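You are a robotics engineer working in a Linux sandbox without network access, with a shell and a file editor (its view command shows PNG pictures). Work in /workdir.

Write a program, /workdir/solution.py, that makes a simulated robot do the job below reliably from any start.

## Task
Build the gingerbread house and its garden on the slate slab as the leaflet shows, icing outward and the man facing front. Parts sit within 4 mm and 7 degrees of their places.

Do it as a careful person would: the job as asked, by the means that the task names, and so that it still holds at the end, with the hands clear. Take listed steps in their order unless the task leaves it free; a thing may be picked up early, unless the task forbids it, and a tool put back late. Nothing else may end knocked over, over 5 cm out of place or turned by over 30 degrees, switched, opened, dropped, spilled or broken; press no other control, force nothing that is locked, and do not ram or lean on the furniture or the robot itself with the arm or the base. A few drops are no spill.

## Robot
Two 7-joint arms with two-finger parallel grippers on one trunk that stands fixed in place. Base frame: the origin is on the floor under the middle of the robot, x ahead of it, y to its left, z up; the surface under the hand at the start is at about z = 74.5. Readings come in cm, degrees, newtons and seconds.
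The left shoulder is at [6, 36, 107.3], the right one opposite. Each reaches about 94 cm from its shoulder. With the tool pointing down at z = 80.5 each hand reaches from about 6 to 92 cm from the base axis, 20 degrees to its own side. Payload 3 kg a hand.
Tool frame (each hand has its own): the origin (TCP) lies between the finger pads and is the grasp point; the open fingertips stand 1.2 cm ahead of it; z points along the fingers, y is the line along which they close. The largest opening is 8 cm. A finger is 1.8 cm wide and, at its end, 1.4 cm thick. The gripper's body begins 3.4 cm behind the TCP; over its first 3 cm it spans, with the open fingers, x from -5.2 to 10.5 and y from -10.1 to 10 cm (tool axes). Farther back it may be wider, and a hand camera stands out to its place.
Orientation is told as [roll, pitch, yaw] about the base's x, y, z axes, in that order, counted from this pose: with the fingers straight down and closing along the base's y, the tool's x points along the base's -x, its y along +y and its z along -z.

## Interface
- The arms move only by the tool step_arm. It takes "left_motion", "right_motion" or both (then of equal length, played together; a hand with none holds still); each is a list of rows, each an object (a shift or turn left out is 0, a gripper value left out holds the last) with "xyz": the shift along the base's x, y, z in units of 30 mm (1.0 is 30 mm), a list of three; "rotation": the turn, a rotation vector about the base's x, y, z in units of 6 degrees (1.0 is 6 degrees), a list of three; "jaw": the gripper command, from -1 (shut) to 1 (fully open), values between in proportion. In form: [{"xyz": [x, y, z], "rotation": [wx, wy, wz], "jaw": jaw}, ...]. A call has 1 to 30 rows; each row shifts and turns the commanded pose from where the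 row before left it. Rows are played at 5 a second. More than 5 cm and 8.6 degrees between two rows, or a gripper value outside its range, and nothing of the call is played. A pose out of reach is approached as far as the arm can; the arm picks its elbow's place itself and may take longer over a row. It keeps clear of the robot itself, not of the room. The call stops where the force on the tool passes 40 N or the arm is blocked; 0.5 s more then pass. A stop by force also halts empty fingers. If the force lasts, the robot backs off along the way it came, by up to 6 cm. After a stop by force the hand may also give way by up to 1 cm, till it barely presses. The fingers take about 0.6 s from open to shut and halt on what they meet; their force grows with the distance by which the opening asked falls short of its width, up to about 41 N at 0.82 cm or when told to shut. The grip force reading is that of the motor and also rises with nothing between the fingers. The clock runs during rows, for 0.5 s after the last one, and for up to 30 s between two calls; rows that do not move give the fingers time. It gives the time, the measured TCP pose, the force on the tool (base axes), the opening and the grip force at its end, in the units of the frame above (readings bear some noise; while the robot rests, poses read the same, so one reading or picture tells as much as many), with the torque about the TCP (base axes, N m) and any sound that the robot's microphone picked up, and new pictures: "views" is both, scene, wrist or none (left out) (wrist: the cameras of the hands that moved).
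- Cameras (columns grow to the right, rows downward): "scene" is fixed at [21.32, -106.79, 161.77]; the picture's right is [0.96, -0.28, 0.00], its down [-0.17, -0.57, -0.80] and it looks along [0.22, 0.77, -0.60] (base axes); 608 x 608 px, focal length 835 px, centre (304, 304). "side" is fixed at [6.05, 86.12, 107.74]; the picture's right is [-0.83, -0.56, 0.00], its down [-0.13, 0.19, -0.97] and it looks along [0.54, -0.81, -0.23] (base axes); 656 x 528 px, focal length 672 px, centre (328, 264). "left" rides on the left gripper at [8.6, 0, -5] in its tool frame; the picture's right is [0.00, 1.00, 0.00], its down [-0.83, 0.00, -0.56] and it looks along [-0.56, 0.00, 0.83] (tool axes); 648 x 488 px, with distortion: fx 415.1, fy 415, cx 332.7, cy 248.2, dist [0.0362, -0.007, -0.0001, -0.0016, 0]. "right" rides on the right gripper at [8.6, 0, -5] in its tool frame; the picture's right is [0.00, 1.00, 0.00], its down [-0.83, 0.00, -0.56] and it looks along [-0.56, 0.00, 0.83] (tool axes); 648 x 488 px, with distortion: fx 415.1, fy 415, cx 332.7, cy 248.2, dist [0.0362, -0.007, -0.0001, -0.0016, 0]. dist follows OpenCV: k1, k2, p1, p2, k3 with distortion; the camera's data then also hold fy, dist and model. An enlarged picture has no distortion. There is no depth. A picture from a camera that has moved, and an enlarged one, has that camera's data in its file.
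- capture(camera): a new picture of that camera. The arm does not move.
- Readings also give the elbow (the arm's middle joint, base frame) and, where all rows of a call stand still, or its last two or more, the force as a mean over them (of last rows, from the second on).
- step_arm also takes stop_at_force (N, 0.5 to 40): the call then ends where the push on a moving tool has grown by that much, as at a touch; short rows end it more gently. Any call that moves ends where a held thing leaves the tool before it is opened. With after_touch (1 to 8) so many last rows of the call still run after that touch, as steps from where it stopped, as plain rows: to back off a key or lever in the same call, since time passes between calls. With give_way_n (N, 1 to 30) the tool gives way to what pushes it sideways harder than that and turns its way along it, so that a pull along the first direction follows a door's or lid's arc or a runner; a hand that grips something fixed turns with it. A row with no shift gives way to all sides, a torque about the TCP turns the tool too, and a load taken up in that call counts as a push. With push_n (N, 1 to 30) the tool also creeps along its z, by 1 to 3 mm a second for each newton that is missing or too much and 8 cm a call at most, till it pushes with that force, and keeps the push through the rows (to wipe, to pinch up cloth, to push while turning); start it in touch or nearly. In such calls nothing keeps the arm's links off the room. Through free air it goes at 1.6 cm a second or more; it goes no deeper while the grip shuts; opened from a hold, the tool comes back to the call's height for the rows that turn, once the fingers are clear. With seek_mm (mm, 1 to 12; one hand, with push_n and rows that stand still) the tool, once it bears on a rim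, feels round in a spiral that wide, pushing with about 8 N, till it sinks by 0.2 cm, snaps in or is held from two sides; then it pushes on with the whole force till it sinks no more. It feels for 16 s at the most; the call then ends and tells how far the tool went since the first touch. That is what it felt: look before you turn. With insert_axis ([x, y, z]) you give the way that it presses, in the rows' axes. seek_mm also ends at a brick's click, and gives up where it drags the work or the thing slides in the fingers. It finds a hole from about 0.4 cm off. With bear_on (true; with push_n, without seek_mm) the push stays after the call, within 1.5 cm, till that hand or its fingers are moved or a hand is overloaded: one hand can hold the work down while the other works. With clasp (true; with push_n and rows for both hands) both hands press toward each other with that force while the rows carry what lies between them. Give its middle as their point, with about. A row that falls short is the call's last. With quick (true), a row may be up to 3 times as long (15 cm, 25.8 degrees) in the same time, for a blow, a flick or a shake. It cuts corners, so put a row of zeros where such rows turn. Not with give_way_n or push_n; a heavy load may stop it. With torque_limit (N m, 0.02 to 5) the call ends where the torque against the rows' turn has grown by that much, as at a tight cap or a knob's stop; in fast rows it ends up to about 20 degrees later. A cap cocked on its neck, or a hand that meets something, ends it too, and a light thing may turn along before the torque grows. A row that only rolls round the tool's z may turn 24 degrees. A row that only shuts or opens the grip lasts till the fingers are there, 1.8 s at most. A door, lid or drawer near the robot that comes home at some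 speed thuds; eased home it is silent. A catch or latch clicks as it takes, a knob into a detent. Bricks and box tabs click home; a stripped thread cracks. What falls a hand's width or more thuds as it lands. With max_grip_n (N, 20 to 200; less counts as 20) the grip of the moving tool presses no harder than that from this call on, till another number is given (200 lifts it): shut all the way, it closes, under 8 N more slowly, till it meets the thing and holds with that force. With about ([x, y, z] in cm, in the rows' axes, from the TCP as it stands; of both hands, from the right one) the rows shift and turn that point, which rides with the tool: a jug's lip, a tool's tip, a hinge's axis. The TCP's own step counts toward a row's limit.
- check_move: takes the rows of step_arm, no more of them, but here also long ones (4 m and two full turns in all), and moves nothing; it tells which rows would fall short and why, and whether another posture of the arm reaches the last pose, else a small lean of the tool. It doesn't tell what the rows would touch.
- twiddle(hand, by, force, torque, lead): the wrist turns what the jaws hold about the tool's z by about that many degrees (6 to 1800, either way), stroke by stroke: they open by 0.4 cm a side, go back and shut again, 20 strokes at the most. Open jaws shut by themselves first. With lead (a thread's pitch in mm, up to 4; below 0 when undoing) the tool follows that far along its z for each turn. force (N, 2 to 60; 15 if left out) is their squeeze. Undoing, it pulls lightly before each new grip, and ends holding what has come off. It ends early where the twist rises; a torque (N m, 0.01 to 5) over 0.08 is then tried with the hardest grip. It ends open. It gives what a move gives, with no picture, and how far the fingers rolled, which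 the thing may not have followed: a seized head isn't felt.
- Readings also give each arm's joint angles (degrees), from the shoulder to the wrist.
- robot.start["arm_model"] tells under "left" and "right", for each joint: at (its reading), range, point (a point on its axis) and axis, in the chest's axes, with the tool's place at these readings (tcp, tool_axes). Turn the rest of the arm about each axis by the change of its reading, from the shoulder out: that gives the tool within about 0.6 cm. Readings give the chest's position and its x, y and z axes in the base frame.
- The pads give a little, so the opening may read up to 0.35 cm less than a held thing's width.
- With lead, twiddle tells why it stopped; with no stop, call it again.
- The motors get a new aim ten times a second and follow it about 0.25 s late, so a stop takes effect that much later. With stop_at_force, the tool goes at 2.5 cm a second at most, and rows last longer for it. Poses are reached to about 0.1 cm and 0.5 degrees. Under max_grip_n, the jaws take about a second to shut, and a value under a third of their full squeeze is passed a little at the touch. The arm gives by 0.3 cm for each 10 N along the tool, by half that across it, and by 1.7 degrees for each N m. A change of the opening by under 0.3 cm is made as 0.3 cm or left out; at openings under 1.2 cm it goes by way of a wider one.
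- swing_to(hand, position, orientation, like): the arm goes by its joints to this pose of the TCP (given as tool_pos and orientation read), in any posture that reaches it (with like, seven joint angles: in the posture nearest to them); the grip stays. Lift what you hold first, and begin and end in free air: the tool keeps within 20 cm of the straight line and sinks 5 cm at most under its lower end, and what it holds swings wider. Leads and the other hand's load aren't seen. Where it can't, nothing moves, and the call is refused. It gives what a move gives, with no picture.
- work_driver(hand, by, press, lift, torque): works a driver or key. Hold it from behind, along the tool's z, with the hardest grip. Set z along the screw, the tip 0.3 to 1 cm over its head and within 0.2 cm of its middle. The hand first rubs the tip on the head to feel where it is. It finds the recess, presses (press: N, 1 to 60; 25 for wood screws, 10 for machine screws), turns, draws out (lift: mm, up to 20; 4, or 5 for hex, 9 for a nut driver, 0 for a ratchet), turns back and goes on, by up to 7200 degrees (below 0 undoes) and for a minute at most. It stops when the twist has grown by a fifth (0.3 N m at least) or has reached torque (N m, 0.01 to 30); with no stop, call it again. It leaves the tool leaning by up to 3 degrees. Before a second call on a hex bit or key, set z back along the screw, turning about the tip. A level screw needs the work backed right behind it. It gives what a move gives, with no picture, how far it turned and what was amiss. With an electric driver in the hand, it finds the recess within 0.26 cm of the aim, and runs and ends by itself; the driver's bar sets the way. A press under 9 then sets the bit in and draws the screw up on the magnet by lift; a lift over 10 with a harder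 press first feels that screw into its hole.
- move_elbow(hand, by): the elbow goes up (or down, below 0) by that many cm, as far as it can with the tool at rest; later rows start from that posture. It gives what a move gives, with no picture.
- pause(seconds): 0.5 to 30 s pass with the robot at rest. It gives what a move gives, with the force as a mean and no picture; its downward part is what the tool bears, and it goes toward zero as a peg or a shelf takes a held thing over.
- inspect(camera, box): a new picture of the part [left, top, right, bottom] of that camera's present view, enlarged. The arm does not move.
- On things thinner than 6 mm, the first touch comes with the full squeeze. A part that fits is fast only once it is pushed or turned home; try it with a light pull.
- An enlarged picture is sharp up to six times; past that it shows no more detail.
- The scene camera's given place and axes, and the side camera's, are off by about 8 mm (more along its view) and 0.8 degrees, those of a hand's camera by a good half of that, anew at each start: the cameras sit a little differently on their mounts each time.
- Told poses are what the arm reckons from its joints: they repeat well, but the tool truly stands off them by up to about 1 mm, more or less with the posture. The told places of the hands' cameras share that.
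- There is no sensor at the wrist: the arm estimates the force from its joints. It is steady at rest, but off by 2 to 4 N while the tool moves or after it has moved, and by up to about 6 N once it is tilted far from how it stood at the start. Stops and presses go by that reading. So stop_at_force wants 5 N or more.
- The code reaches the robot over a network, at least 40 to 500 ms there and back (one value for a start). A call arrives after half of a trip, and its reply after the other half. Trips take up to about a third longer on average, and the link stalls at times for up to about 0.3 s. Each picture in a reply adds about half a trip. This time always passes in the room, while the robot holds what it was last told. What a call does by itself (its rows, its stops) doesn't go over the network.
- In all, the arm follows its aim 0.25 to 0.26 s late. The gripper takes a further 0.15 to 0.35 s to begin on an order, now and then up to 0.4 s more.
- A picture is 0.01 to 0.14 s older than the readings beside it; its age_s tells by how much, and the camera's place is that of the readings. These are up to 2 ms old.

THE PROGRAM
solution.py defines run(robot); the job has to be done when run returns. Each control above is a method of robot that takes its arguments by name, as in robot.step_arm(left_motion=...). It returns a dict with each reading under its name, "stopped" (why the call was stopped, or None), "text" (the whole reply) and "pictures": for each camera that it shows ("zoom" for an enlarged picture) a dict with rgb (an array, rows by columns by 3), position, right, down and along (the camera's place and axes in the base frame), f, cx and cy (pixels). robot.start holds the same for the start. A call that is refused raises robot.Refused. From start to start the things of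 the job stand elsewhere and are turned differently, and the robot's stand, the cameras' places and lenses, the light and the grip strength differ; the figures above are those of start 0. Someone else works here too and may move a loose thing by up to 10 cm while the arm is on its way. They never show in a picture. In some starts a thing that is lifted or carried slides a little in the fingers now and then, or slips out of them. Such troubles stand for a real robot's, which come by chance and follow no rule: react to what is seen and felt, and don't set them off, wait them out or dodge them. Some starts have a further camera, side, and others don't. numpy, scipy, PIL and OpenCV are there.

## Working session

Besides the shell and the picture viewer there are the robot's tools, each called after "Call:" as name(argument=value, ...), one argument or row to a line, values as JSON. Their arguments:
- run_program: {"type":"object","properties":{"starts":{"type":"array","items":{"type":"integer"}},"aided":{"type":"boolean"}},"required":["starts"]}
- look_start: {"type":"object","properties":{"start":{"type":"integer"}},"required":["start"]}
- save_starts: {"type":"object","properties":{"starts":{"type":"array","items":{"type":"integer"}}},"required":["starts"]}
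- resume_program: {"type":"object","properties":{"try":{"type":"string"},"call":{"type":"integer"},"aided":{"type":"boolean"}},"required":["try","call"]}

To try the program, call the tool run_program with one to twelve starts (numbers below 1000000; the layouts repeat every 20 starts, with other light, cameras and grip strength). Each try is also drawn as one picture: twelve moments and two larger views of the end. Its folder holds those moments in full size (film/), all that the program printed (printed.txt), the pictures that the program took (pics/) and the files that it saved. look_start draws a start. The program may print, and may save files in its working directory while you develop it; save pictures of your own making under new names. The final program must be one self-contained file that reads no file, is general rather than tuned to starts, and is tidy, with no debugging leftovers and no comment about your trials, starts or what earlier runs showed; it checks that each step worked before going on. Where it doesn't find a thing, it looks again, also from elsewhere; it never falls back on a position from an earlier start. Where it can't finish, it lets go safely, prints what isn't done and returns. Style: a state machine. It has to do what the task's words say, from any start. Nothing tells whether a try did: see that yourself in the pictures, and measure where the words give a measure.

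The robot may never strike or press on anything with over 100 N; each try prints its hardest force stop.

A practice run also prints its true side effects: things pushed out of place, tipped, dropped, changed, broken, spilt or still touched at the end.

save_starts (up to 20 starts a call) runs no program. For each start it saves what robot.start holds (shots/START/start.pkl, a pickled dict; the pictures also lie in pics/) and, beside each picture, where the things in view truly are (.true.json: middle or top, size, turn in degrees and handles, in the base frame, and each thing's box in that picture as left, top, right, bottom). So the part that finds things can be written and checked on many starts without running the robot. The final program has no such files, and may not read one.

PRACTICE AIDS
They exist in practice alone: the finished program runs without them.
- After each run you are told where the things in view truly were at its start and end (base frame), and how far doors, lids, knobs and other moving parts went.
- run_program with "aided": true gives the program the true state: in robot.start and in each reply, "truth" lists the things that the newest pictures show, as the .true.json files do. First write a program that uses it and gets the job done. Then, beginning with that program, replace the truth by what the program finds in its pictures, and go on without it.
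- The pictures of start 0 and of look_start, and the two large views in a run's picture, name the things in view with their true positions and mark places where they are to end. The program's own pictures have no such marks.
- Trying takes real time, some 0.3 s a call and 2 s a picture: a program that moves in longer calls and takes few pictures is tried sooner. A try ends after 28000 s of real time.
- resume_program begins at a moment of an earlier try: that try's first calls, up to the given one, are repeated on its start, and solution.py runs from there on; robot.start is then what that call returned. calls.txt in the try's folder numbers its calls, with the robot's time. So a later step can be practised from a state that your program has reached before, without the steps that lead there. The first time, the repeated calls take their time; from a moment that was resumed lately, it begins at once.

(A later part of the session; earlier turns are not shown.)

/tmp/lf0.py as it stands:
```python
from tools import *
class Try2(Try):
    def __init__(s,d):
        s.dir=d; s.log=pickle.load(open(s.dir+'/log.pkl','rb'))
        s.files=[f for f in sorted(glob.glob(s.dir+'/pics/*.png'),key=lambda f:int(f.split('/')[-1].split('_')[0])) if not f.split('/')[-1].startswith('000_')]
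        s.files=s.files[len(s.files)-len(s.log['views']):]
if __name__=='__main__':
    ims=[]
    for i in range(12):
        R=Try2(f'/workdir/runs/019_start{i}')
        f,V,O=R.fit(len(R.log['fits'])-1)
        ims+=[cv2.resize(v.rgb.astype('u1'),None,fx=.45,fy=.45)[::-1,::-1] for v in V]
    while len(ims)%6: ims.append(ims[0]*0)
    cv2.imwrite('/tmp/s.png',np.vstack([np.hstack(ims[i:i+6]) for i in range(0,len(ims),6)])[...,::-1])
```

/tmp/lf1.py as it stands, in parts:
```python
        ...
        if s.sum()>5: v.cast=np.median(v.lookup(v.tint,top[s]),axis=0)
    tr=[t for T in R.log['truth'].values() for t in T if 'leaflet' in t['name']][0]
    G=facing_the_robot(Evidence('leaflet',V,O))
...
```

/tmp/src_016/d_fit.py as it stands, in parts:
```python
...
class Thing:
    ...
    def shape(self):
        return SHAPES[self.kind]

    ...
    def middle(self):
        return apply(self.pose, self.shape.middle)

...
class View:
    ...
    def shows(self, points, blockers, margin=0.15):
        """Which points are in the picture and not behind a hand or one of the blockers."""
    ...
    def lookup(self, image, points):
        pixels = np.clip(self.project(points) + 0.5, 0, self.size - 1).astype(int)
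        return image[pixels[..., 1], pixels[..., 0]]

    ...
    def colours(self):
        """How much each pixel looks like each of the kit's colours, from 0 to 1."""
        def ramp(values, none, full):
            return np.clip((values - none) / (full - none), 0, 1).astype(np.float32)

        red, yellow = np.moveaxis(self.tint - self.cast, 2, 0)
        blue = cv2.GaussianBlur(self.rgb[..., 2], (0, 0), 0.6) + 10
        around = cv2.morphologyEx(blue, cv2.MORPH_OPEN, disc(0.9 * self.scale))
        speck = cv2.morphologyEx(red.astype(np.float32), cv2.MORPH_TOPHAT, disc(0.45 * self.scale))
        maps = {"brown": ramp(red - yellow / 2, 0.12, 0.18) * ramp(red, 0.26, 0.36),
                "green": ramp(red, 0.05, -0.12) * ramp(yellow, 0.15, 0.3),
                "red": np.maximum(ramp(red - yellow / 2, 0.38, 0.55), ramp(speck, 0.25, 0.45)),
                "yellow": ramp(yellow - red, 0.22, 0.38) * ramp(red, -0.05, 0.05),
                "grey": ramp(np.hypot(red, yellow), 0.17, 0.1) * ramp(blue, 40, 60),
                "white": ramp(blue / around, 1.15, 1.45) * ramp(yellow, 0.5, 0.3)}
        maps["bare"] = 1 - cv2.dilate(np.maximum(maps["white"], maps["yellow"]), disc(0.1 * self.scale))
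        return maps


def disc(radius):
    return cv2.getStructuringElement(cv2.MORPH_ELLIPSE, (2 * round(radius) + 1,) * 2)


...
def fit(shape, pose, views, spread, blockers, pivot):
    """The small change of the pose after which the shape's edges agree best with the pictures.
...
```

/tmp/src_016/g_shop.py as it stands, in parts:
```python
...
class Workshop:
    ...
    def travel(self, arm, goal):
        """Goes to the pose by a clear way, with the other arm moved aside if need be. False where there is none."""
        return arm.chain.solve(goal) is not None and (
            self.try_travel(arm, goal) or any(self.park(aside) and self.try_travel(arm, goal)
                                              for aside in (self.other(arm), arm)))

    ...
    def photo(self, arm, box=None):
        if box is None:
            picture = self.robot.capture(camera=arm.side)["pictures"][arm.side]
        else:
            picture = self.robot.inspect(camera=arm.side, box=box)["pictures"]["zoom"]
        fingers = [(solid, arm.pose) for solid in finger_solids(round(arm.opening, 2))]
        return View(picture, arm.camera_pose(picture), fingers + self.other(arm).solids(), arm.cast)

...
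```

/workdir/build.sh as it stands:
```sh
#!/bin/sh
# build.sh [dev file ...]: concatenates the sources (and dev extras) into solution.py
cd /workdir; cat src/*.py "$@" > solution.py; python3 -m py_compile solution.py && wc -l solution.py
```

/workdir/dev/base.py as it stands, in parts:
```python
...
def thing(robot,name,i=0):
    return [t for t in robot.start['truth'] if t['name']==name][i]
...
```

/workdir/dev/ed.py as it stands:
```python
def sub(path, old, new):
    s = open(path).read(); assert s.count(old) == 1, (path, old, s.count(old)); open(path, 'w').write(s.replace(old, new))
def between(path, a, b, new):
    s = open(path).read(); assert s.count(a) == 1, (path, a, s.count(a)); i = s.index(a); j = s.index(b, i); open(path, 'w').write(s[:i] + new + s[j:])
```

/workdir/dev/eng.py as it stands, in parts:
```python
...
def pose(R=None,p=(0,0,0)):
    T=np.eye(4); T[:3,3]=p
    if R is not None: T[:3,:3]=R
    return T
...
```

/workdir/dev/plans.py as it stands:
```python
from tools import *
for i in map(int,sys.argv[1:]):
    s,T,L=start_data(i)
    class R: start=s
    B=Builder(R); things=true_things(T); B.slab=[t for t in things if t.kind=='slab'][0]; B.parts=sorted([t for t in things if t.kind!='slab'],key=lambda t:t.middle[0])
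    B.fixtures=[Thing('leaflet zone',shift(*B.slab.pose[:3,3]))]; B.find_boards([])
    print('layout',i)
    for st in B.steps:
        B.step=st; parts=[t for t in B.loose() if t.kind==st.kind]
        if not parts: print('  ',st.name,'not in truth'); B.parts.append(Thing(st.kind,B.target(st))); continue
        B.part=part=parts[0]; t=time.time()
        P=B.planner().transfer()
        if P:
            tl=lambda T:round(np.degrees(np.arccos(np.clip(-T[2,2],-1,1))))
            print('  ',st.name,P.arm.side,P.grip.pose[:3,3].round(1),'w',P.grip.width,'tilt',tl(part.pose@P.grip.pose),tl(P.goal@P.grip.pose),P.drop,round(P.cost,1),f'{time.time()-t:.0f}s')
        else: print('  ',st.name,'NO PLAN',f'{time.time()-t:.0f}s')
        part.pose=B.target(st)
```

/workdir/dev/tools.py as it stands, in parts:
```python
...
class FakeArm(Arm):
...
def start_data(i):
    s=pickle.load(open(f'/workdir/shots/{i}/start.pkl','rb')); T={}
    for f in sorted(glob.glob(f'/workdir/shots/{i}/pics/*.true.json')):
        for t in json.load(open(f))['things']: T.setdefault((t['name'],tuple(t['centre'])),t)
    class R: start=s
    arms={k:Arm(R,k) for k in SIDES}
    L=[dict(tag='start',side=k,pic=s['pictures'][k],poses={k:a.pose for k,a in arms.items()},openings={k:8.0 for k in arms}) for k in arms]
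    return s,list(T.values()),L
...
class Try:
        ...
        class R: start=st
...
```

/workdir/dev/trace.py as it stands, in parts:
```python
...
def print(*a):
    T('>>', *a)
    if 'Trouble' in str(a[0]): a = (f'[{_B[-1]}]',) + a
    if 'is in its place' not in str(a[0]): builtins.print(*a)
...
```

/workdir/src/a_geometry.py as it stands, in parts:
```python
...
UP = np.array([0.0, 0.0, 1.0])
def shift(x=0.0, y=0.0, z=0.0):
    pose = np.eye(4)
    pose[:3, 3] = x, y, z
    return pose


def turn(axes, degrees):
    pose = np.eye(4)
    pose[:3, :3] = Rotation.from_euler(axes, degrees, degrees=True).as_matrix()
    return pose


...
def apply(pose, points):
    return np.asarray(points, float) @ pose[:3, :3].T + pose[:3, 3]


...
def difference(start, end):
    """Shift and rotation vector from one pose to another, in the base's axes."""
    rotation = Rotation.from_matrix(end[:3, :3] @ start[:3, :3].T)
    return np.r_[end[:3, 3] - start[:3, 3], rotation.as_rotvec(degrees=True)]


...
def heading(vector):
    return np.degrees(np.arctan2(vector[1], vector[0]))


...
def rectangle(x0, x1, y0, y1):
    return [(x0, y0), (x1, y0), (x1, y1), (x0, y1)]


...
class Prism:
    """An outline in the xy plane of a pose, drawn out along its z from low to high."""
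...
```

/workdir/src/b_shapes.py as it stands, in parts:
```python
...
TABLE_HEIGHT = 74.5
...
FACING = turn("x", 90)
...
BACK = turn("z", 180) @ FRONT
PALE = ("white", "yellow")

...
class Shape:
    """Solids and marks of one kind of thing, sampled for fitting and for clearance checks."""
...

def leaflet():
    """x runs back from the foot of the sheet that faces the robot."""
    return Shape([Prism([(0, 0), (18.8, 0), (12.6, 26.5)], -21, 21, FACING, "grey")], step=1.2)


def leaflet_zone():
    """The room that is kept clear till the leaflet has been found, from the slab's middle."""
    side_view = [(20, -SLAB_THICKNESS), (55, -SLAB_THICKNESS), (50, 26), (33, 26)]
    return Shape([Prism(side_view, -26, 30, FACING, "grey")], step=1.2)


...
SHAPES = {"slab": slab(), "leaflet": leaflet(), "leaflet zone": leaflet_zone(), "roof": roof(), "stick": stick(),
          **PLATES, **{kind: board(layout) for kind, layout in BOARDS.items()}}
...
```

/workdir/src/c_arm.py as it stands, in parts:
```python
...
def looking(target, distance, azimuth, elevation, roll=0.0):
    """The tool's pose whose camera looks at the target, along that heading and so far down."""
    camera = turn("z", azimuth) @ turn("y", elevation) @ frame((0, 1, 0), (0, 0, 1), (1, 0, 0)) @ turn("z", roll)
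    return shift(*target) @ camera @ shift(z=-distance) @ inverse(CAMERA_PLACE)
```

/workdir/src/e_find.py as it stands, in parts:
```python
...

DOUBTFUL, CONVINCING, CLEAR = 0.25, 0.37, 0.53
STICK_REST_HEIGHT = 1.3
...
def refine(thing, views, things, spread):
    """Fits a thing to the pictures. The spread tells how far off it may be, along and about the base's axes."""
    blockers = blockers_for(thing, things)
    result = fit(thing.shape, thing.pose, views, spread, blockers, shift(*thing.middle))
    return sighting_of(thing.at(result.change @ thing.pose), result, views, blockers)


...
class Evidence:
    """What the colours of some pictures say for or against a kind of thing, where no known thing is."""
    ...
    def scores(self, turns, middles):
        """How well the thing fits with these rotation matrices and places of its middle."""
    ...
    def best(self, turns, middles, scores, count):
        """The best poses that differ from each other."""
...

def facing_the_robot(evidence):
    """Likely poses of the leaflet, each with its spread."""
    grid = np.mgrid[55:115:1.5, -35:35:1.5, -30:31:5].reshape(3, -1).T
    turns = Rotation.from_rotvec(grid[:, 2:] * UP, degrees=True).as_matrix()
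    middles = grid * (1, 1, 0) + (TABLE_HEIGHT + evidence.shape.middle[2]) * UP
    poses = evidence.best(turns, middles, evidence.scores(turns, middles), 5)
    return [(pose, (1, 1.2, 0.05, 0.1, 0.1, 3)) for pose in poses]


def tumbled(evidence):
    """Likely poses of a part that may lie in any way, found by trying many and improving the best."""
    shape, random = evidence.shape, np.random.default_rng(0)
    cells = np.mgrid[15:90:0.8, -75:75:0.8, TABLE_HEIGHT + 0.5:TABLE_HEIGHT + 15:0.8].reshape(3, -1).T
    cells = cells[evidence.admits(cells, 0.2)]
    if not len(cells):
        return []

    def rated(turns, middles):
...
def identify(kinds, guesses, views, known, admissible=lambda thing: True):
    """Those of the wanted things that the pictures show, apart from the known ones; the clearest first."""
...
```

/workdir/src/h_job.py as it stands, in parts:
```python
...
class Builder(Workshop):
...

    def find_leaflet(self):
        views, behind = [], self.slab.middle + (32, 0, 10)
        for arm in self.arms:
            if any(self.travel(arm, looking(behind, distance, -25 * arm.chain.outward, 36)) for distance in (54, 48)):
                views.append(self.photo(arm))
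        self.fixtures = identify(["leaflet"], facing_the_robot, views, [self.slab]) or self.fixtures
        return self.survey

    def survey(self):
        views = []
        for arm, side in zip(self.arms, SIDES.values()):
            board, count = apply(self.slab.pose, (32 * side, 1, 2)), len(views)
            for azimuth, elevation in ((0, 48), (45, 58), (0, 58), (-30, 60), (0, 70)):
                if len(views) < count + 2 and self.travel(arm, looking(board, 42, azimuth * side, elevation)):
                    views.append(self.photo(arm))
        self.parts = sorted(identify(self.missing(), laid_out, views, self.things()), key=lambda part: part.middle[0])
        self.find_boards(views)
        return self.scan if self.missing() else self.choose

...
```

View /tmp/s.png

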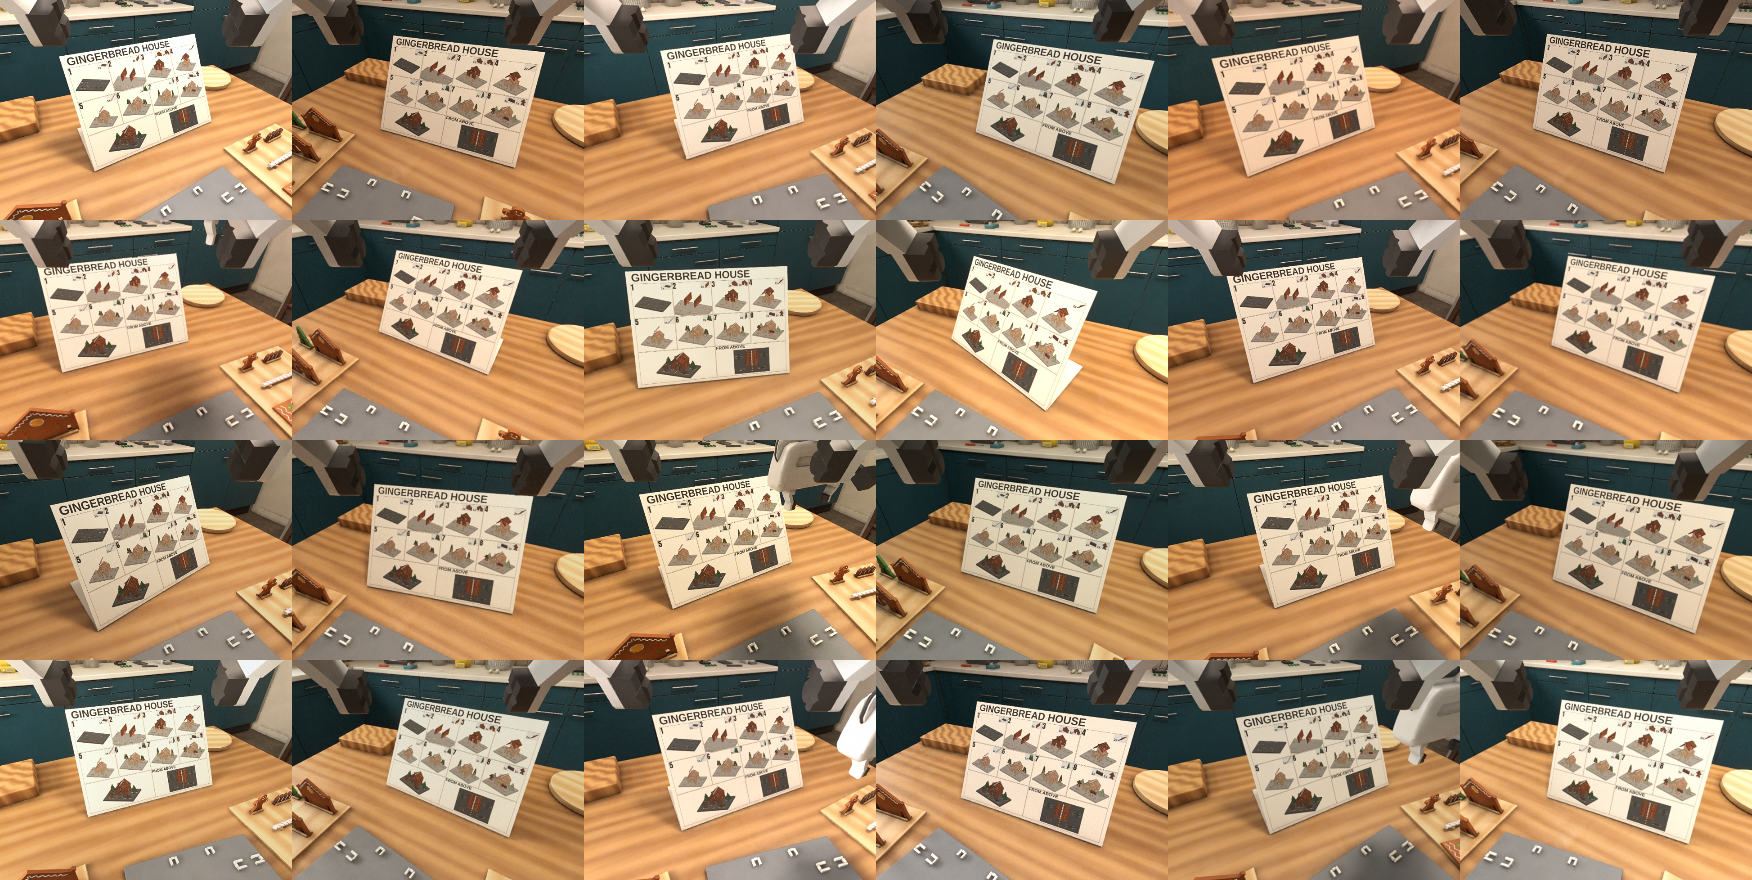

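```bash
cd /workdir && export PYTHONPATH=dev:/tmp:$PYTHONPATH && python3 - <<'E'
from ed import *
sub('/tmp/lf1.py',"tr=[t for T in R.log['truth'].values() for t in T if 'leaflet' in t['name']][0]","""tr=[t for t in start_data(i)[1] if 'leaflet' in t['name']]
    if not tr: continue
    tr=tr[0]""")
sub('/tmp/lf1.py',"if i<3:","if len(ims)<6:")
E
python3 /tmp/lf1.py
```

```text
0 [85.9, 0.6, 87.8] 5.0 [42.0, 19.3, 26.5] [array([-0.02,  0.07], dtype=float32), array([0.04, 0.08], dtype=float32)]
    true 0.33 0.87 [0.77 0.22 0.28] [(np.float64(0.23), array([ 1.1, -4.9])), (np.float64(0.26), array([ 2.4, -1.7])), (np.float64(0.11), array([6.1, 3.1])), (np.float64(0.12), array([  8.5, -11.4])), (np.float64(0.28), array([2.3, 0.2]))]
3 [84.4, 0.3, 87.8] -4.0 [42.0, 19.3, 26.5] [array([-0.01,  0.04], dtype=float32), array([0.04, 0.07], dtype=float32)]
    true 0.42 0.95 [-0.6  -0.32 -0.06] [(np.float64(0.1), array([ 3.7, -9.1])), (np.float64(0.37), array([-0.5,  0.6])), (np.float64(0.11), array([  4.6, -10.8])), (np.float64(0.12), array([  5.4, -10.3])), (np.float64(0.13), array([ 7. , -1.2]))]
5 [84.0, -8.0, 87.8] -2.0 [42.0, 19.3, 26.5] [array([0.02, 0.07], dtype=float32), array([0.03, 0.07], dtype=float32)]
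    true 0.35 0.91 [-0.47 -0.31  0.1 ] [(np.float64(0.11), array([ 2. , -9.2])), (np.float64(0.11), array([ 3. , -7.3])), (np.float64(0.11), array([  8.1, -11.2])), (np.float64(0.11), array([  6.5, -13. ])), (np.float64(0.11), array([  6.9, -13.9]))]
7 [75.4, -7.3, 87.8] 3.0 [42.0, 19.3, 26.5] [array([0.03, 0.06], dtype=float32), array([0.05, 0.08], dtype=float32)]
    true 0.37 0.88 [-0.42  0.36  0.09] [(np.float64(0.13), array([ 2.7, -8.7])), (np.float64(0.11), array([  8.3, -12.9])), (np.float64(0.27), array([-0., -8.])), (np.float64(0.29), array([-0.2, -5. ])), (np.float64(0.14), array([ 1.8, -7.5]))]
8 [86.7, -12.7, 87.8] 0.0 [42.0, 19.3, 26.5] [array([0.02, 0.05], dtype=float32), array([0.04, 0.07], dtype=float32)]
    true 0.33 0.98 [ 0.23  0.26 -0.09] [(np.float64(0.33), array([0.2, 0.3])), (np.float64(0.25), array([ 0.1, -4.5])), (np.float64(0.25), array([ 0.1, -8.2])), (np.float64(0.32), array([0.2, 0.3])), (np.float64(0.24), array([ 0.1, -6.7]))]
11 [90.6, -6.2, 87.8] 2.0 [42.0, 19.3, 26.5] [array([0.03, 0.06], dtype=float32), array([0.02, 0.06], dtype=float32)]
    true 0.32 0.88 [0.34 0.14 0.08] [(np.float64(0.15), array([  1.1, -10.2])), (np.float64(0.12), array([ 3.7, -8.5])), (np.float64(0.32), array([0.3, 0.1])), (np.float64(0.23), array([ 0.5, -6.4])), (np.float64(0.1), array([ 3.2, -9.3]))]
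```

View /tmp/s.png

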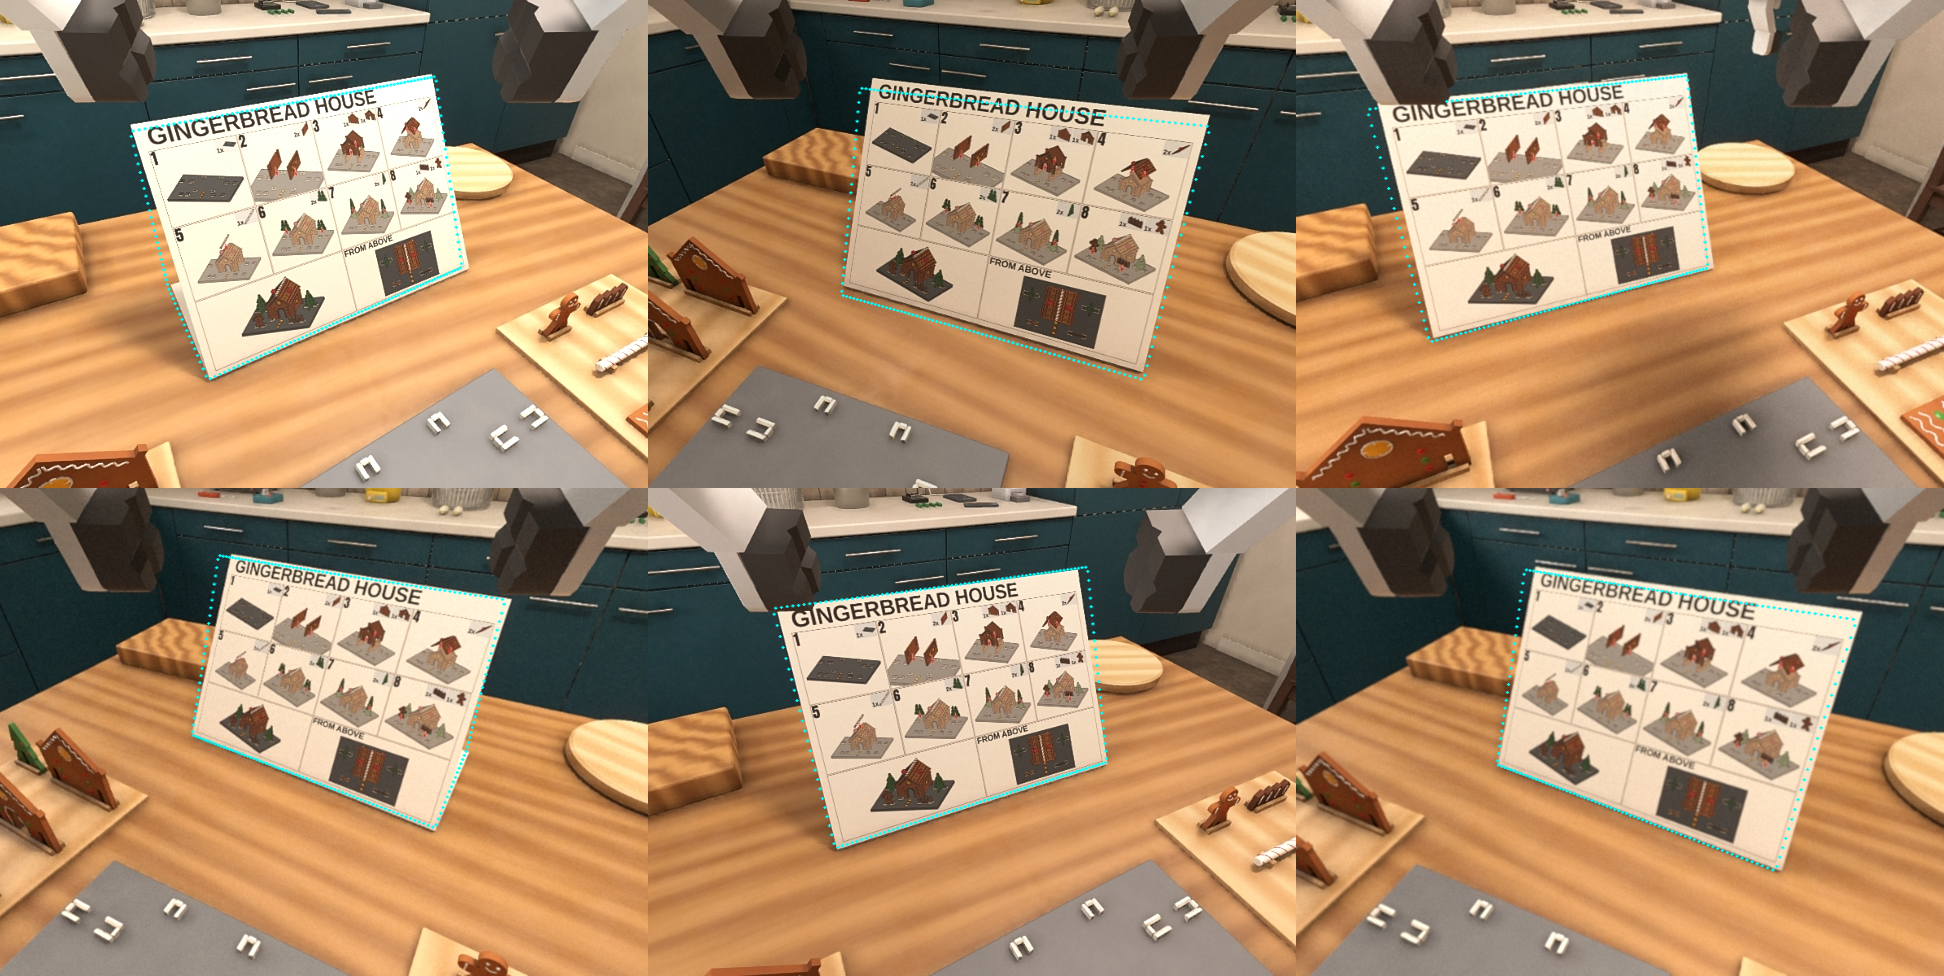

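```bash
cd /workdir && export PYTHONPATH=dev:/tmp:$PYTHONPATH && python3 - <<'E'
from ed import *
sub('src/b_shapes.py','PALE = ("white", "yellow")','PALE = ("white", "yellow", "paper")')
between('src/b_shapes.py','def leaflet():','def leaflet_zone','''def leaflet(half=20.6, length=29.2, lean=25.0):
    """The sheet that leans back from the robot; x runs back from its foot."""
    return Shape([Prism(rectangle(-0.3, 0, 0, length), -half, half, turn("y", lean) @ FACING, "paper")], step=1.2)


''')
sub('src/d_fit.py','''        maps["bare"] =''','''        maps["paper"] = cv2.morphologyEx(maps["grey"], cv2.MORPH_CLOSE, disc(0.6 * self.scale))
        maps["bare"] =''')
E
cat > /tmp/lf2.py <<'E'
from tools import *
from lf0 import Try2
D=[]
for i in range(12):
    R=Try2(f'/workdir/runs/019_start{i}')
    f,V,O=R.fit(len(R.log['fits'])-1)
    slab=O[0]
    top = slab.shape.spots["grey"]; top = apply(slab.pose, top[top[:, 1, 2] > 0.9, 0])
    for v in V:
        s=v.shows(top,[])
        if s.sum()>5: v.cast=np.median(v.lookup(v.tint,top[s]),axis=0)
    tr=[t for t in start_data(i)[1] if 'leaflet' in t['name']]
    true=tr and Thing('leaflet',shift(*tr[0]['centre'][:2],74.5)@turn('z',tr[0]['yaw']+90)@shift(-9.4))
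    D.append((i,V,O,true))
if __name__=='__main__':
  for half,length in product((20.4,20.6,20.8),(28.6,29,29.4)):
    SHAPES['leaflet']=leaflet(half,length)
    S=[(refine(t,[v],O,(1,1,.6,1,1.5,2)),t) for i,V,O,t in D if t for v in V]
    print(half,length,np.mean([s.agreement for s,t in S]).round(3),np.mean([difference(t.pose,s.thing.pose) for s,t in S],0))
E
python3 /tmp/lf2.py
```

```text
20.4 28.6 0.639 [-0.45 -0.31  1.38  0.15  2.06  0.01]
20.4 29 0.839 [-0.85 -0.03  1.41  0.02  3.67 -0.32]
20.4 29.4 0.871 [-0.59 -0.05  0.95  0.12  3.18 -0.22]
20.6 28.6 0.639 [-0.53 -0.31  1.44  0.21  2.48 -0.02]
20.6 29 0.772 [-0.63 -0.08  1.15  0.06  1.31 -0.27]
20.6 29.4 0.925 [-0.68 -0.05  1.08  0.09  4.4  -0.28]
20.8 28.6 0.601 [-0.45 -0.14  1.27  0.09  3.03 -0.18]
20.8 29 0.749 [-0.58 -0.19  1.2   0.1   2.06 -0.17]
20.8 29.4 0.817 [-0.5  -0.05  0.91  0.07  3.33 -0.3 ]
```

```bash
cd /workdir && export PYTHONPATH=dev:/tmp:$PYTHONPATH && cat > /tmp/lf3.py <<'E'
from lf2 import *
for half,length,lean in product((20.8,21),(29.7,30),(26,28)):
    SHAPES['leaflet']=leaflet(half,length,lean)
    S=[(refine(t,[v],O,(1,1,.6,1,1.5,2)),t) for i,V,O,t in D if t for v in V]
    print(half,length,lean,np.mean([s.agreement for s,t in S]).round(3),np.median([difference(t.pose,s.thing.pose) for s,t in S],0))
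E
python3 /tmp/lf3.py
```

```text
20.8 29.7 26 0.928 [-0.43  0.01  0.81  0.06  3.52 -0.26]
20.8 29.7 28 0.931 [-0.47  0.01  0.85  0.11  1.71 -0.26]
20.8 30 26 0.863 [ 0.04 -0.04  0.36  0.21  2.97 -0.23]
20.8 30 28 0.859 [-0.15 -0.04  0.42  0.06  1.37 -0.24]
21 29.7 26 0.811 [-0.27 -0.11  0.75  0.06  3.88 -0.39]
21 29.7 28 0.812 [-0.4  -0.11  0.83  0.12  2.08 -0.32]
21 30 26 0.912 [-0.06 -0.16  0.39  0.08  3.5  -0.26]
21 30 28 0.916 [-0.1  -0.16  0.43  0.12  1.68 -0.25]
```

```bash
cd /workdir && export PYTHONPATH=dev:/tmp:$PYTHONPATH && python3 - <<'E'
from ed import *
between('src/b_shapes.py','def leaflet(half','def leaflet_zone','''def leaflet():
    """The sheet that leans back from the robot; x runs back from its foot."""
    leaning = shift(z=0.4) @ turn("y", 30) @ FACING
    return Shape([Prism(rectangle(-0.3, 0, 0, 30), -21, 21, leaning, "paper")], step=1.2)


''')
sub('src/e_find.py','(1, 1.2, 0.05, 0.1, 0.1, 3)','(1.2, 1.2, 0.4, 0.5, 0.5, 3)')
E
cat > /tmp/lf3.py <<'E'
from lf2 import *
for i,V,O,t in D:
    for v in V:
        t0=time.time(); F=identify(['leaflet'],facing_the_robot,[v],O)
        print(i,F and (F[0].pose[:3,3],round(heading(F[0].pose[:3,0])),t and difference(t.pose,F[0].pose),round(refine(F[0],[v],O,(.3,.3,.3,.3,.3,1)).agreement,2)),round(time.time()-t0,1))
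E
python3 /tmp/lf3.py
```

```text
0 (array([75.9 , -0.43, 74.55]), 4, array([-0.63, -0.21,  0.05,  0.04,  0.05, -0.82]), np.float64(0.92)) 0.4
0 (array([77.55,  0.1 , 74.77]), 4, array([ 1.02,  0.32,  0.27,  0.23, -0.36, -0.84]), np.float64(0.94)) 0.3
1 (array([ 84.43, -18.35,  74.11]), -2, [], np.float64(0.89)) 0.3
1 (array([ 84.03, -18.93,  74.48]), -2, [], np.float64(0.92)) 0.3
2 (array([77.6 , -7.93, 74.67]), 1, [], np.float64(0.93)) 0.3
2 (array([78.24,  0.32, 74.92]), 1, [], np.float64(0.46)) 0.3
3 (array([74.87,  0.39, 74.4 ]), -5, array([-0.15, -0.56, -0.1 ,  0.11, -0.02, -1.11]), np.float64(0.89)) 0.3
3 (array([74.86,  0.74, 74.23]), -5, array([-0.17, -0.22, -0.27,  0.26,  0.18, -0.75]), np.float64(0.9)) 0.3
4 (array([73.83, 14.26, 74.72]), -18, [], np.float64(0.94)) 0.3
4 (array([73.85, 14.3 , 73.84]), -17, [], np.float64(0.82)) 0.3
5 (array([74.73, -7.86, 73.68]), -2, array([ 0.12, -0.18, -0.82,  0.38,  0.08,  0.24]), np.float64(0.91)) 0.3
5 (array([74.47, -8.26, 74.58]), -2, array([-0.13, -0.59,  0.08, -0.27, -0.07,  0.17]), np.float64(0.88)) 0.3
6 (array([75.9 ,  1.66, 74.99]), 12, [], np.float64(0.91)) 0.3
6 (array([76.28,  1.17, 74.21]), 12, [], np.float64(0.94)) 0.3
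7 (array([65.87, -7.92, 74.58]), 3, array([-0.14, -0.13,  0.08,  0.4 , -0.  , -0.29]), np.float64(0.92)) 0.3
7 (array([65.38, -8.38, 74.67]), 3, array([-0.64, -0.59,  0.17, -0.16,  0.14, -0.22]), np.float64(0.93)) 0.3
8 (array([ 76.62, -12.34,  74.49]), -1, array([-0.68,  0.36, -0.01,  0.44, -0.07, -0.7 ]), np.float64(0.92)) 0.3
8 (array([ 77.1 , -12.3 ,  73.79]), 0, array([-0.2 ,  0.4 , -0.71,  0.12,  0.04, -0.11]), np.float64(0.93)) 0.3
9 (array([80.63, -0.17, 74.24]), -6, [], np.float64(0.9)) 0.3
9 (array([80.66,  0.31, 73.73]), -5, [], np.float64(0.89)) 0.3
10 (array([75.36, -6.24, 74.37]), 0, [], np.float64(0.91)) 0.3
10 (array([74.47, -6.4 , 74.52]), 1, [], np.float64(0.94)) 0.3
11 (array([81.51, -6.52, 74.57]), 3, array([ 0.31,  0.01,  0.07, -0.08, -0.17,  0.76]), np.float64(0.91)) 0.3
11 (array([81.62, -5.47, 74.76]), 2, array([ 0.42,  1.06,  0.26,  0.19, -0.06,  0.3 ]), np.float64(0.93)) 0.3
```

```bash
cd /workdir && export PYTHONPATH=dev:/tmp:$PYTHONPATH && cat > /tmp/lf3.py <<'E'
from lf2 import *
for i,V,O,t in D:
    for v in V:
        E=Evidence('leaflet',[v],O)
        grid = np.mgrid[55:115:1.5, -35:35:1.5, -30:31:5].reshape(3, -1).T
        turns = Rotation.from_rotvec(grid[:, 2:] * UP, degrees=True).as_matrix()
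        middles = grid * (1, 1, 0) + (TABLE_HEIGHT + E.shape.middle[2]) * UP
        P=E.best(turns, middles, E.scores(turns, middles), 12)
        print(i,[int(100*refine(Thing('leaflet',p),[v],O,(1.2,1.2,.4,.5,.5,3)).agreement) for p in P])
E
python3 /tmp/lf3.py
```

```text
0 [92, 92, 92, 64, 42, 92, 35, 17, 49, 53, 64, 17]
0 [93, 41, 60, 39, 40, 25, 59, 55, 27, 18, 12, 60]
1 [88, 88, 88, 88, 88, 69, 44, 67, 61, 88, 15, 58]
1 [92, 17, 92, 11, 14, 20, 33, 14, 11, 33, 17, 92]
2 [93, 93, 93, 12, 20, 42, 93, 14, 45, 14, 56, 93]
2 [39, 40, 44, 42, 12, 23, 38, 15, 22, 22, 37, 36]
3 [89, 89, 57, 24, 16, 89, 24, 89, 23, 24, 24, 51]
3 [90, 70, 14, 11, 40, 13, 62, 12, 90, 15, 12, 13]
4 [93, 93, 93, 54, 93, 59, 41, 41, 13, 42, 14, 15]
4 [82, 82, 59, 51, 39, 10, 82, 10, 52, 55, 13, 54]
5 [90, 90, 90, 44, 90, 50, 16, 24, 57, 90, 16, 15]
5 [19, 88, 18, 34, 17, 18, 46, 30, 26, 10, 52, 26]
6 [90, 90, 90, 31, 16, 17, 90, 15, 17, 16, 18, 40]
6 [93, 93, 59, 93, 93, 56, 12, 13, 93, 94, 58, 50]
7 [92, 92, 15, 15, 92, 60, 41, 27, 15, 15, 14, 45]
7 [93, 93, 17, 57, 27, 12, 61, 54, 15, 30, 55, 31]
8 [91, 91, 42, 91, 57, 74, 74, 37, 14, 14, 14, 57]
8 [93, 93, 68, 11, 93, 9, 66, 18, 93, 60, 93, 9]
9 [89, 89, 57, 89, 52, 25, 15, 16, 16, 27, 38, 14]
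9 [50, 14, 35, 89, 51, 19, 27, 15, 14, 64, 20, 14]
10 [91, 91, 44, 91, 56, 91, 91, 50, 91, 15, 62, 14]
10 [94, 71, 23, 94, 56, 16, 17, 71, 38, 24, 15, 17]
11 [91, 90, 62, 91, 56, 90, 31, 90, 13, 32, 56, 57]
11 [54, 68, 42, 54, 54, 93, 11, 52, 54, 42, 93, 13]
```

```bash
cd /workdir && export PYTHONPATH=dev:/tmp:$PYTHONPATH && python3 - <<'E'
from ed import *
sub('src/d_fit.py','''cv2.MORPH_CLOSE, disc(0.6 * self.scale))''','''cv2.MORPH_CLOSE, np.ones((15, 15)))''')
between('src/e_find.py','def facing_the_robot','def tumbled','''def leaflet_in(view, known):
    """The leaflet that faces the robot in the picture, or None."""
    evidence = Evidence("leaflet", [view], known)
    grid = np.mgrid[55:115:1.5, -35:35:1.5, -30:31:5].reshape(3, -1).T
    turns = Rotation.from_rotvec(grid[:, 2:] * UP, degrees=True).as_matrix()
    middles = grid * (1, 1, 0) + (TABLE_HEIGHT + evidence.shape.middle[2]) * UP
    sightings = (refine(Thing("leaflet", pose), [view], known, (1.2, 1.2, 0.4, 0.5, 0.5, 3))
                 for pose in evidence.best(turns, middles, evidence.scores(turns, middles), 12))
    return next((sighting.thing for sighting in sightings if sighting.merit > CERTAIN), None)


''')
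sub('src/e_find.py','DOUBTFUL, CONVINCING, CLEAR = 0.25, 0.37, 0.53','DOUBTFUL, CONVINCING, CLEAR, CERTAIN = 0.25, 0.37, 0.53, 0.78')
between('src/h_job.py','    def find_leaflet','    def survey','''    def find_leaflet(self):
        for azimuth, arm in product((25, 10), self.arms):
            if self.travel(arm, looking(self.slab.middle + (32, 0, 10), 54, -azimuth * arm.chain.outward, 36)):
                found = leaflet_in(self.photo(arm), [self.slab])
                if found:
                    self.fixtures = [found]
                    break
        return self.survey

''')
E
cat > /tmp/lf3.py <<'E'
from lf2 import *
for i,V,O,t in D:
    F=[leaflet_in(v,O) for v in V]
    print(i,[f and (f.pose[:3,3].round(1),round(heading(f.pose[:3,0]))) for f in F])
E
python3 /tmp/lf3.py; python3 dev/plans.py 3 7 14 16
```

```text
0 [(array([75.9, -0.4, 74.6]), 4), (array([77.6,  0.1, 74.8]), 4)]
1 [(array([ 84.4, -18.4,  74.1]), -1), (array([ 84. , -18.9,  74.5]), -2)]
2 [(array([77.6, -7.9, 74.7]), 1), None]
3 [(array([74.9,  0.4, 74.4]), -5), (array([74.9,  0.7, 74.2]), -5)]
4 [(array([73.8, 14.3, 74.7]), -18), (array([73.9, 14.3, 73.8]), -17)]
5 [(array([74.7, -7.9, 73.7]), -2), (array([74.5, -8.3, 74.6]), -2)]
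6 [(array([75.9,  1.7, 75. ]), 12), (array([76.3,  1.2, 74.2]), 12)]
7 [(array([65.9, -7.9, 74.6]), 3), (array([65.4, -8.4, 74.7]), 3)]
8 [(array([ 76.6, -12.3,  74.5]), -1), (array([ 77.1, -12.3,  73.8]), 0)]
9 [(array([80.6, -0.2, 74.2]), -6), (array([80.7,  0.3, 73.7]), -5)]
10 [(array([75.4, -6.2, 74.4]), 0), (array([74.5, -6.4, 74.5]), 1)]
11 [(array([81.5, -6.5, 74.6]), 3), (array([81.7, -6.5, 74.7]), 2)]
layout 3
   left wall right [0.  0.  4.4] w 0.7 tilt 0 0 0.05 1.4 4s
   right wall left [5.7 0.  5. ] w 0.7 tilt 15 15 0.05 3.9 3s
   door gable left [0.  0.  9.2] w 0.7 tilt 0 0 0.05 1.0 1s
   plain gable left [-0.9  0.   8.6] w 0.7 tilt 15 15 0.05 1.6 1s
   left roof left [-0.2  0.   2.3] w 1.7 tilt 15 25 0.05 2.0 2s
   right roof right [-0.2 -0.   2.3] w 1.7 tilt 15 25 0.05 1.5 0s
   candy stick right [0.  0.  0.8] w 1.0 tilt 0 0 0.35 2.9 1s
   left short tree left [-1.   0.   3.2] w 0.7 tilt 45 45 0.05 3.6 15s
   right short tree left [-0.9  0.   5. ] w 0.7 tilt 30 30 0.05 3.3 5s
   left tall tree left [-0.  -0.   4.9] w 3.6 tilt 0 0 0.05 3.1 5s
   right tall tree left [0.  0.2 5.2] w 3.6 tilt 15 15 0.05 3.7 6s
   man right [0.  0.  6.8] w 0.7 tilt 0 0 0.05 3.6 3s
   fence right [0.  0.1 2.3] w 6.4 tilt 15 15 0.05 4.4 11s
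layout 7
   left wall right [0.  0.  4.4] w 0.7 tilt 0 0 0.05 1.3 2s
   right wall left [5.7 0.  5. ] w 0.7 tilt 15 15 0.05 3.7 2s
   door gable left [0.  0.  9.2] w 0.7 tilt 0 0 0.05 1.0 1s
   plain gable left [-0.1  0.   9.8] w 0.7 tilt 15 15 0.05 1.5 2s
   left roof left [ 0.2 -0.   2.3] w 1.7 tilt 15 25 0.05 2.0 1s
   right roof right [0.4 0.  2.2] w 1.7 tilt 30 10 0.05 1.6 0s
   candy stick right [-0.  -0.   0.8] w 1.0 tilt 0 0 0.35 2.9 1s
   left short tree right [1.  0.  3.2] w 0.7 tilt 45 45 0.05 4.6 14s
   right short tree right [0.9 0.  5.6] w 0.7 tilt 15 15 0.05 3.6 9s
   left tall tree left [0.  0.2 5.2] w 3.6 tilt 15 15 0.05 3.7 9s
   right tall tree left [0.  0.2 5.2] w 3.6 tilt 15 15 0.05 3.6 7s
   man right [-0.  -0.1  4.3] w 4.88 tilt 15 15 0.05 3.7 3s
   fence right [0.  0.1 2.3] w 6.4 tilt 15 15 0.05 5.2 20s
layout 14
   left wall right [0.  0.  4.4] w 0.7 tilt 0 0 0.05 1.3 3s
   right wall left [5.7 0.  5. ] w 0.7 tilt 15 15 0.05 3.8 3s
   door gable left [0.  0.  9.2] w 0.7 tilt 0 0 0.05 1.0 0s
   plain gable left [-0.1  0.   9.2] w 0.7 tilt 15 15 0.05 1.3 1s
   left roof right [ 0.4 -0.   2.2] w 1.7 tilt 30 10 0.05 2.5 1s
   right roof left [-0.2  0.   2.3] w 1.7 tilt 15 25 0.05 2.0 2s
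   candy stick right [-0.  -0.   0.8] w 1.0 tilt 0 0 0.35 2.9 1s
   left short tree right [1.  0.  3.2] w 0.7 tilt 45 45 0.05 4.3 10s
   right short tree right [0.9 0.  5.6] w 0.7 tilt 15 15 0.05 3.7 10s
   left tall tree left [-0.  -0.   4.9] w 3.6 tilt 0 0 0.05 4.0 12s
   right tall tree left [0.  0.2 5.2] w 3.6 tilt 15 15 0.05 3.6 8s
   man right [0. 0. 4.] w 4.88 tilt 15 15 0.05 3.6 2s
   fence right [0.  0.1 2.3] w 6.4 tilt 15 15 0.05 4.9 16s
layout 16
   left wall right [0.  0.  4.4] w 0.7 tilt 0 0 0.05 1.2 2s
   right wall left [5.7 0.  5. ] w 0.7 tilt 15 15 0.05 4.0 5s
   door gable left [0.  0.  9.2] w 0.7 tilt 0 0 0.05 1.0 0s
   plain gable left [-0.1  0.   9.2] w 0.7 tilt 15 15 0.05 1.3 1s
   left roof left [-0.2  0.   2.3] w 1.7 tilt 15 25 0.05 2.2 2s
   right roof right [-0.4 -0.   2.2] w 1.7 tilt 30 10 0.05 1.6 0s
   candy stick right [-0.  -0.   0.8] w 1.0 tilt 0 0 0.35 2.9 1s
   left short tree right [1.  0.  3.2] w 0.7 tilt 45 45 0.05 4.2 12s
   right short tree right [0.9 0.  5.6] w 0.7 tilt 15 15 0.05 3.6 8s
   left tall tree right [-0.  -0.2  5.2] w 3.6 tilt 15 15 0.05 4.0 14s
   right tall tree right [-0.  -0.   4.9] w 3.6 tilt 0 0 0.05 3.6 8s
   man right [0.  0.  5.6] w 0.7 tilt 0 0 0.05 1.5 1s
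   fence right [0.  0.2 2.3] w 6.4 tilt 30 30 0.05 5.2 22s
```

```bash
cd /workdir && export PYTHONPATH=dev:/tmp:$PYTHONPATH && grep -n "leaflet" src/*.py | cut -c1-170 && (timeout 500 python3 dev/fallen.py 1 10 > /tmp/f1.txt 2>&1 & timeout 500 python3 dev/fallen.py 2 10 > /tmp/f2.txt 2>&1; wait; cat /tmp/f1.txt /tmp/f2.txt | cut -c1-200)
```

```text
src/b_shapes.py:205:def leaflet():
src/b_shapes.py:211:def leaflet_zone():
src/b_shapes.py:212:    """The room that is kept clear till the leaflet has been found, from the slab's middle."""
src/b_shapes.py:236:SHAPES = {"slab": slab(), "leaflet": leaflet(), "leaflet zone": leaflet_zone(), "roof": roof(), "stick": stick(),
src/e_find.py:150:            alike = [thing for thing in known if thing.shape.colour == main or thing.kind.startswith("leaflet")]
src/e_find.py:210:def leaflet_in(view, known):
src/e_find.py:211:    """The leaflet that faces the robot in the picture, or None."""
src/e_find.py:212:    evidence = Evidence("leaflet", [view], known)
src/e_find.py:216:    sightings = (refine(Thing("leaflet", pose), [view], known, (1.2, 1.2, 0.4, 0.5, 0.5, 3))
src/g_shop.py:18:def leaflet_steps():
src/g_shop.py:48:        self.steps = leaflet_steps()
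src/h_job.py:91:                    self.fixtures = [Thing("leaflet zone", shift(*self.slab.pose[:3, 3]))]
src/h_job.py:104:        return self.find_leaflet
src/h_job.py:106:    def find_leaflet(self):
src/h_job.py:109:                found = leaflet_in(self.photo(arm), [self.slab])
0 9 candy stick [28. 10. -0.] direct right [0.  3.  0.8] w 1.0 tilt 0 5.1  0s
1 9 right tall tree [-27.   6.  -0.] handover left [0.  1.  0.3] w 5.6 tilt 15 7.8 ('->', array([-0. , -0. ,  4.9]), 3.6, np.float64(2.2), array([ 52., -12.,  88.])) 14s
2 2 fence [ 3. -7.  1.] handover left [1.1 1.  1.7] w 3.4 tilt 45 10.5 ('->', array([-0. , -0.5,  2.5]), 6.4, np.float64(4.1), array([45., 13., 84.])) 34s
3 9 right tall tree [-21.  -2.  -0.] handover left [0.  1.  2.7] w 4.6 tilt 0 9.3 ('->', array([-0. , -0.2,  5.5]), 3.6, np.float64(4.5), array([ 53., -12.,  88.])) 37s
4 4 right wall [ 4. -1.  1.] handover left [2.8 0.6 3. ] w 6.0 tilt 30 5.2 ('->', array([-0.9,  0. ,  5. ]), 0.7, np.float64(0.8), array([ 51., -12.,  83.])) 15s
5 16 left short tree [-13.   2.   1.] handover left [ 0.5 -0.8  3. ] w 6.0 tilt 30 7.0 ('->', array([-1. ,  0. ,  2.6]), 0.7, np.float64(2.4), array([46., 15., 90.])) 40s
6 14 left tall tree [-13.   7.   1.] NO PLAN not takeable 5s
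7 12 door gable [-10.   3.   1.] handover left [6.  0.6 3.5] w 7.05 tilt 15 5.3 ('->', array([0. , 0. , 9.2]), 0.7, np.float64(0.2), array([55., 18., 82.])) 12s
8 11 right roof [12.  3.  2.] direct right [-0.  -0.2  2.3] w 1.7 tilt 15 2.3  1s
9 9 right short tree [-9. -4.  1.] handover left [0.3 1.  3. ] w 6.0 tilt 45 9.2 ('->', array([-1. ,  0. ,  2.6]), 0.7, np.float64(2.7), array([59., 15., 89.])) 29s
0 16 plain gable [-12.   9.   1.] handover left [-5.8  0.4  3.5] w 7.05 tilt 0 4.7 ('->', array([0.1, 0. , 9.2]), 0.7, np.float64(0.3), array([47., 18., 82.])) 58s
1 12 fence [ 9. -8.  1.] handover right [0.5 0.6 1.7] w 3.4 tilt 30 8.5 ('->', array([-0. , -0.5,  2.5]), 6.4, np.float64(4.2), array([50., -1., 90.])) 52s
2 6 left roof [15. -2.  2.] direct right [ 0.2 -0.   2.3] w 1.7 tilt 15 1.7  1s
3 8 left short tree [-14.  -2.   1.] handover left [-0.  -0.4  0.5] w 5.6 tilt 0 5.2 ('->', array([0.9, 0. , 5.6]), 0.7, np.float64(2.2), array([56., 16., 89.])) 50s
4 6 left wall [-7.  5.  1.] handover left [ 5.6 -0.4  3. ] w 6.0 tilt 0 4.8 ('->', array([-0.1,  0. ,  4.4]), 0.7, np.float64(0.2), array([56.,  2., 83.])) 24s
5 19 right wall [5. 2. 1.] handover right [ 6.2 -0.7  3. ] w 6.0 tilt 45 7.1 ('->', array([-0.1,  0. ,  4.4]), 0.7, np.float64(0.2), array([51., -2., 89.])) 17s
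6 12 left short tree [-14.   8.   1.] handover left [-0.2  0.6  3. ] w 6.0 tilt 15 6.9 ('->', array([1.7, 0. , 3.2]), 0.7, np.float64(3.3), array([61., 16., 84.])) 40s
7 9 fence [18. -3. -0.] handover right [0. 1. 1.] w 6.4 tilt 15 12.0 ('->', array([2.6, 0. , 3.2]), 0.7, np.float64(6.2), array([ 51., -15.,  85.])) 30s
8 12 right tall tree [-2. 13. -0.] NO PLAN not takeable 1s
9 14 candy stick [14.  4.  1.] direct left [ 0.  -3.   0.8] w 1.0 tilt 0 4.4  1s
```

```bash
cd /workdir && cp -r src /tmp/src_020 && ./build.sh dev/trace.py
```

```text
2400 solution.py
```

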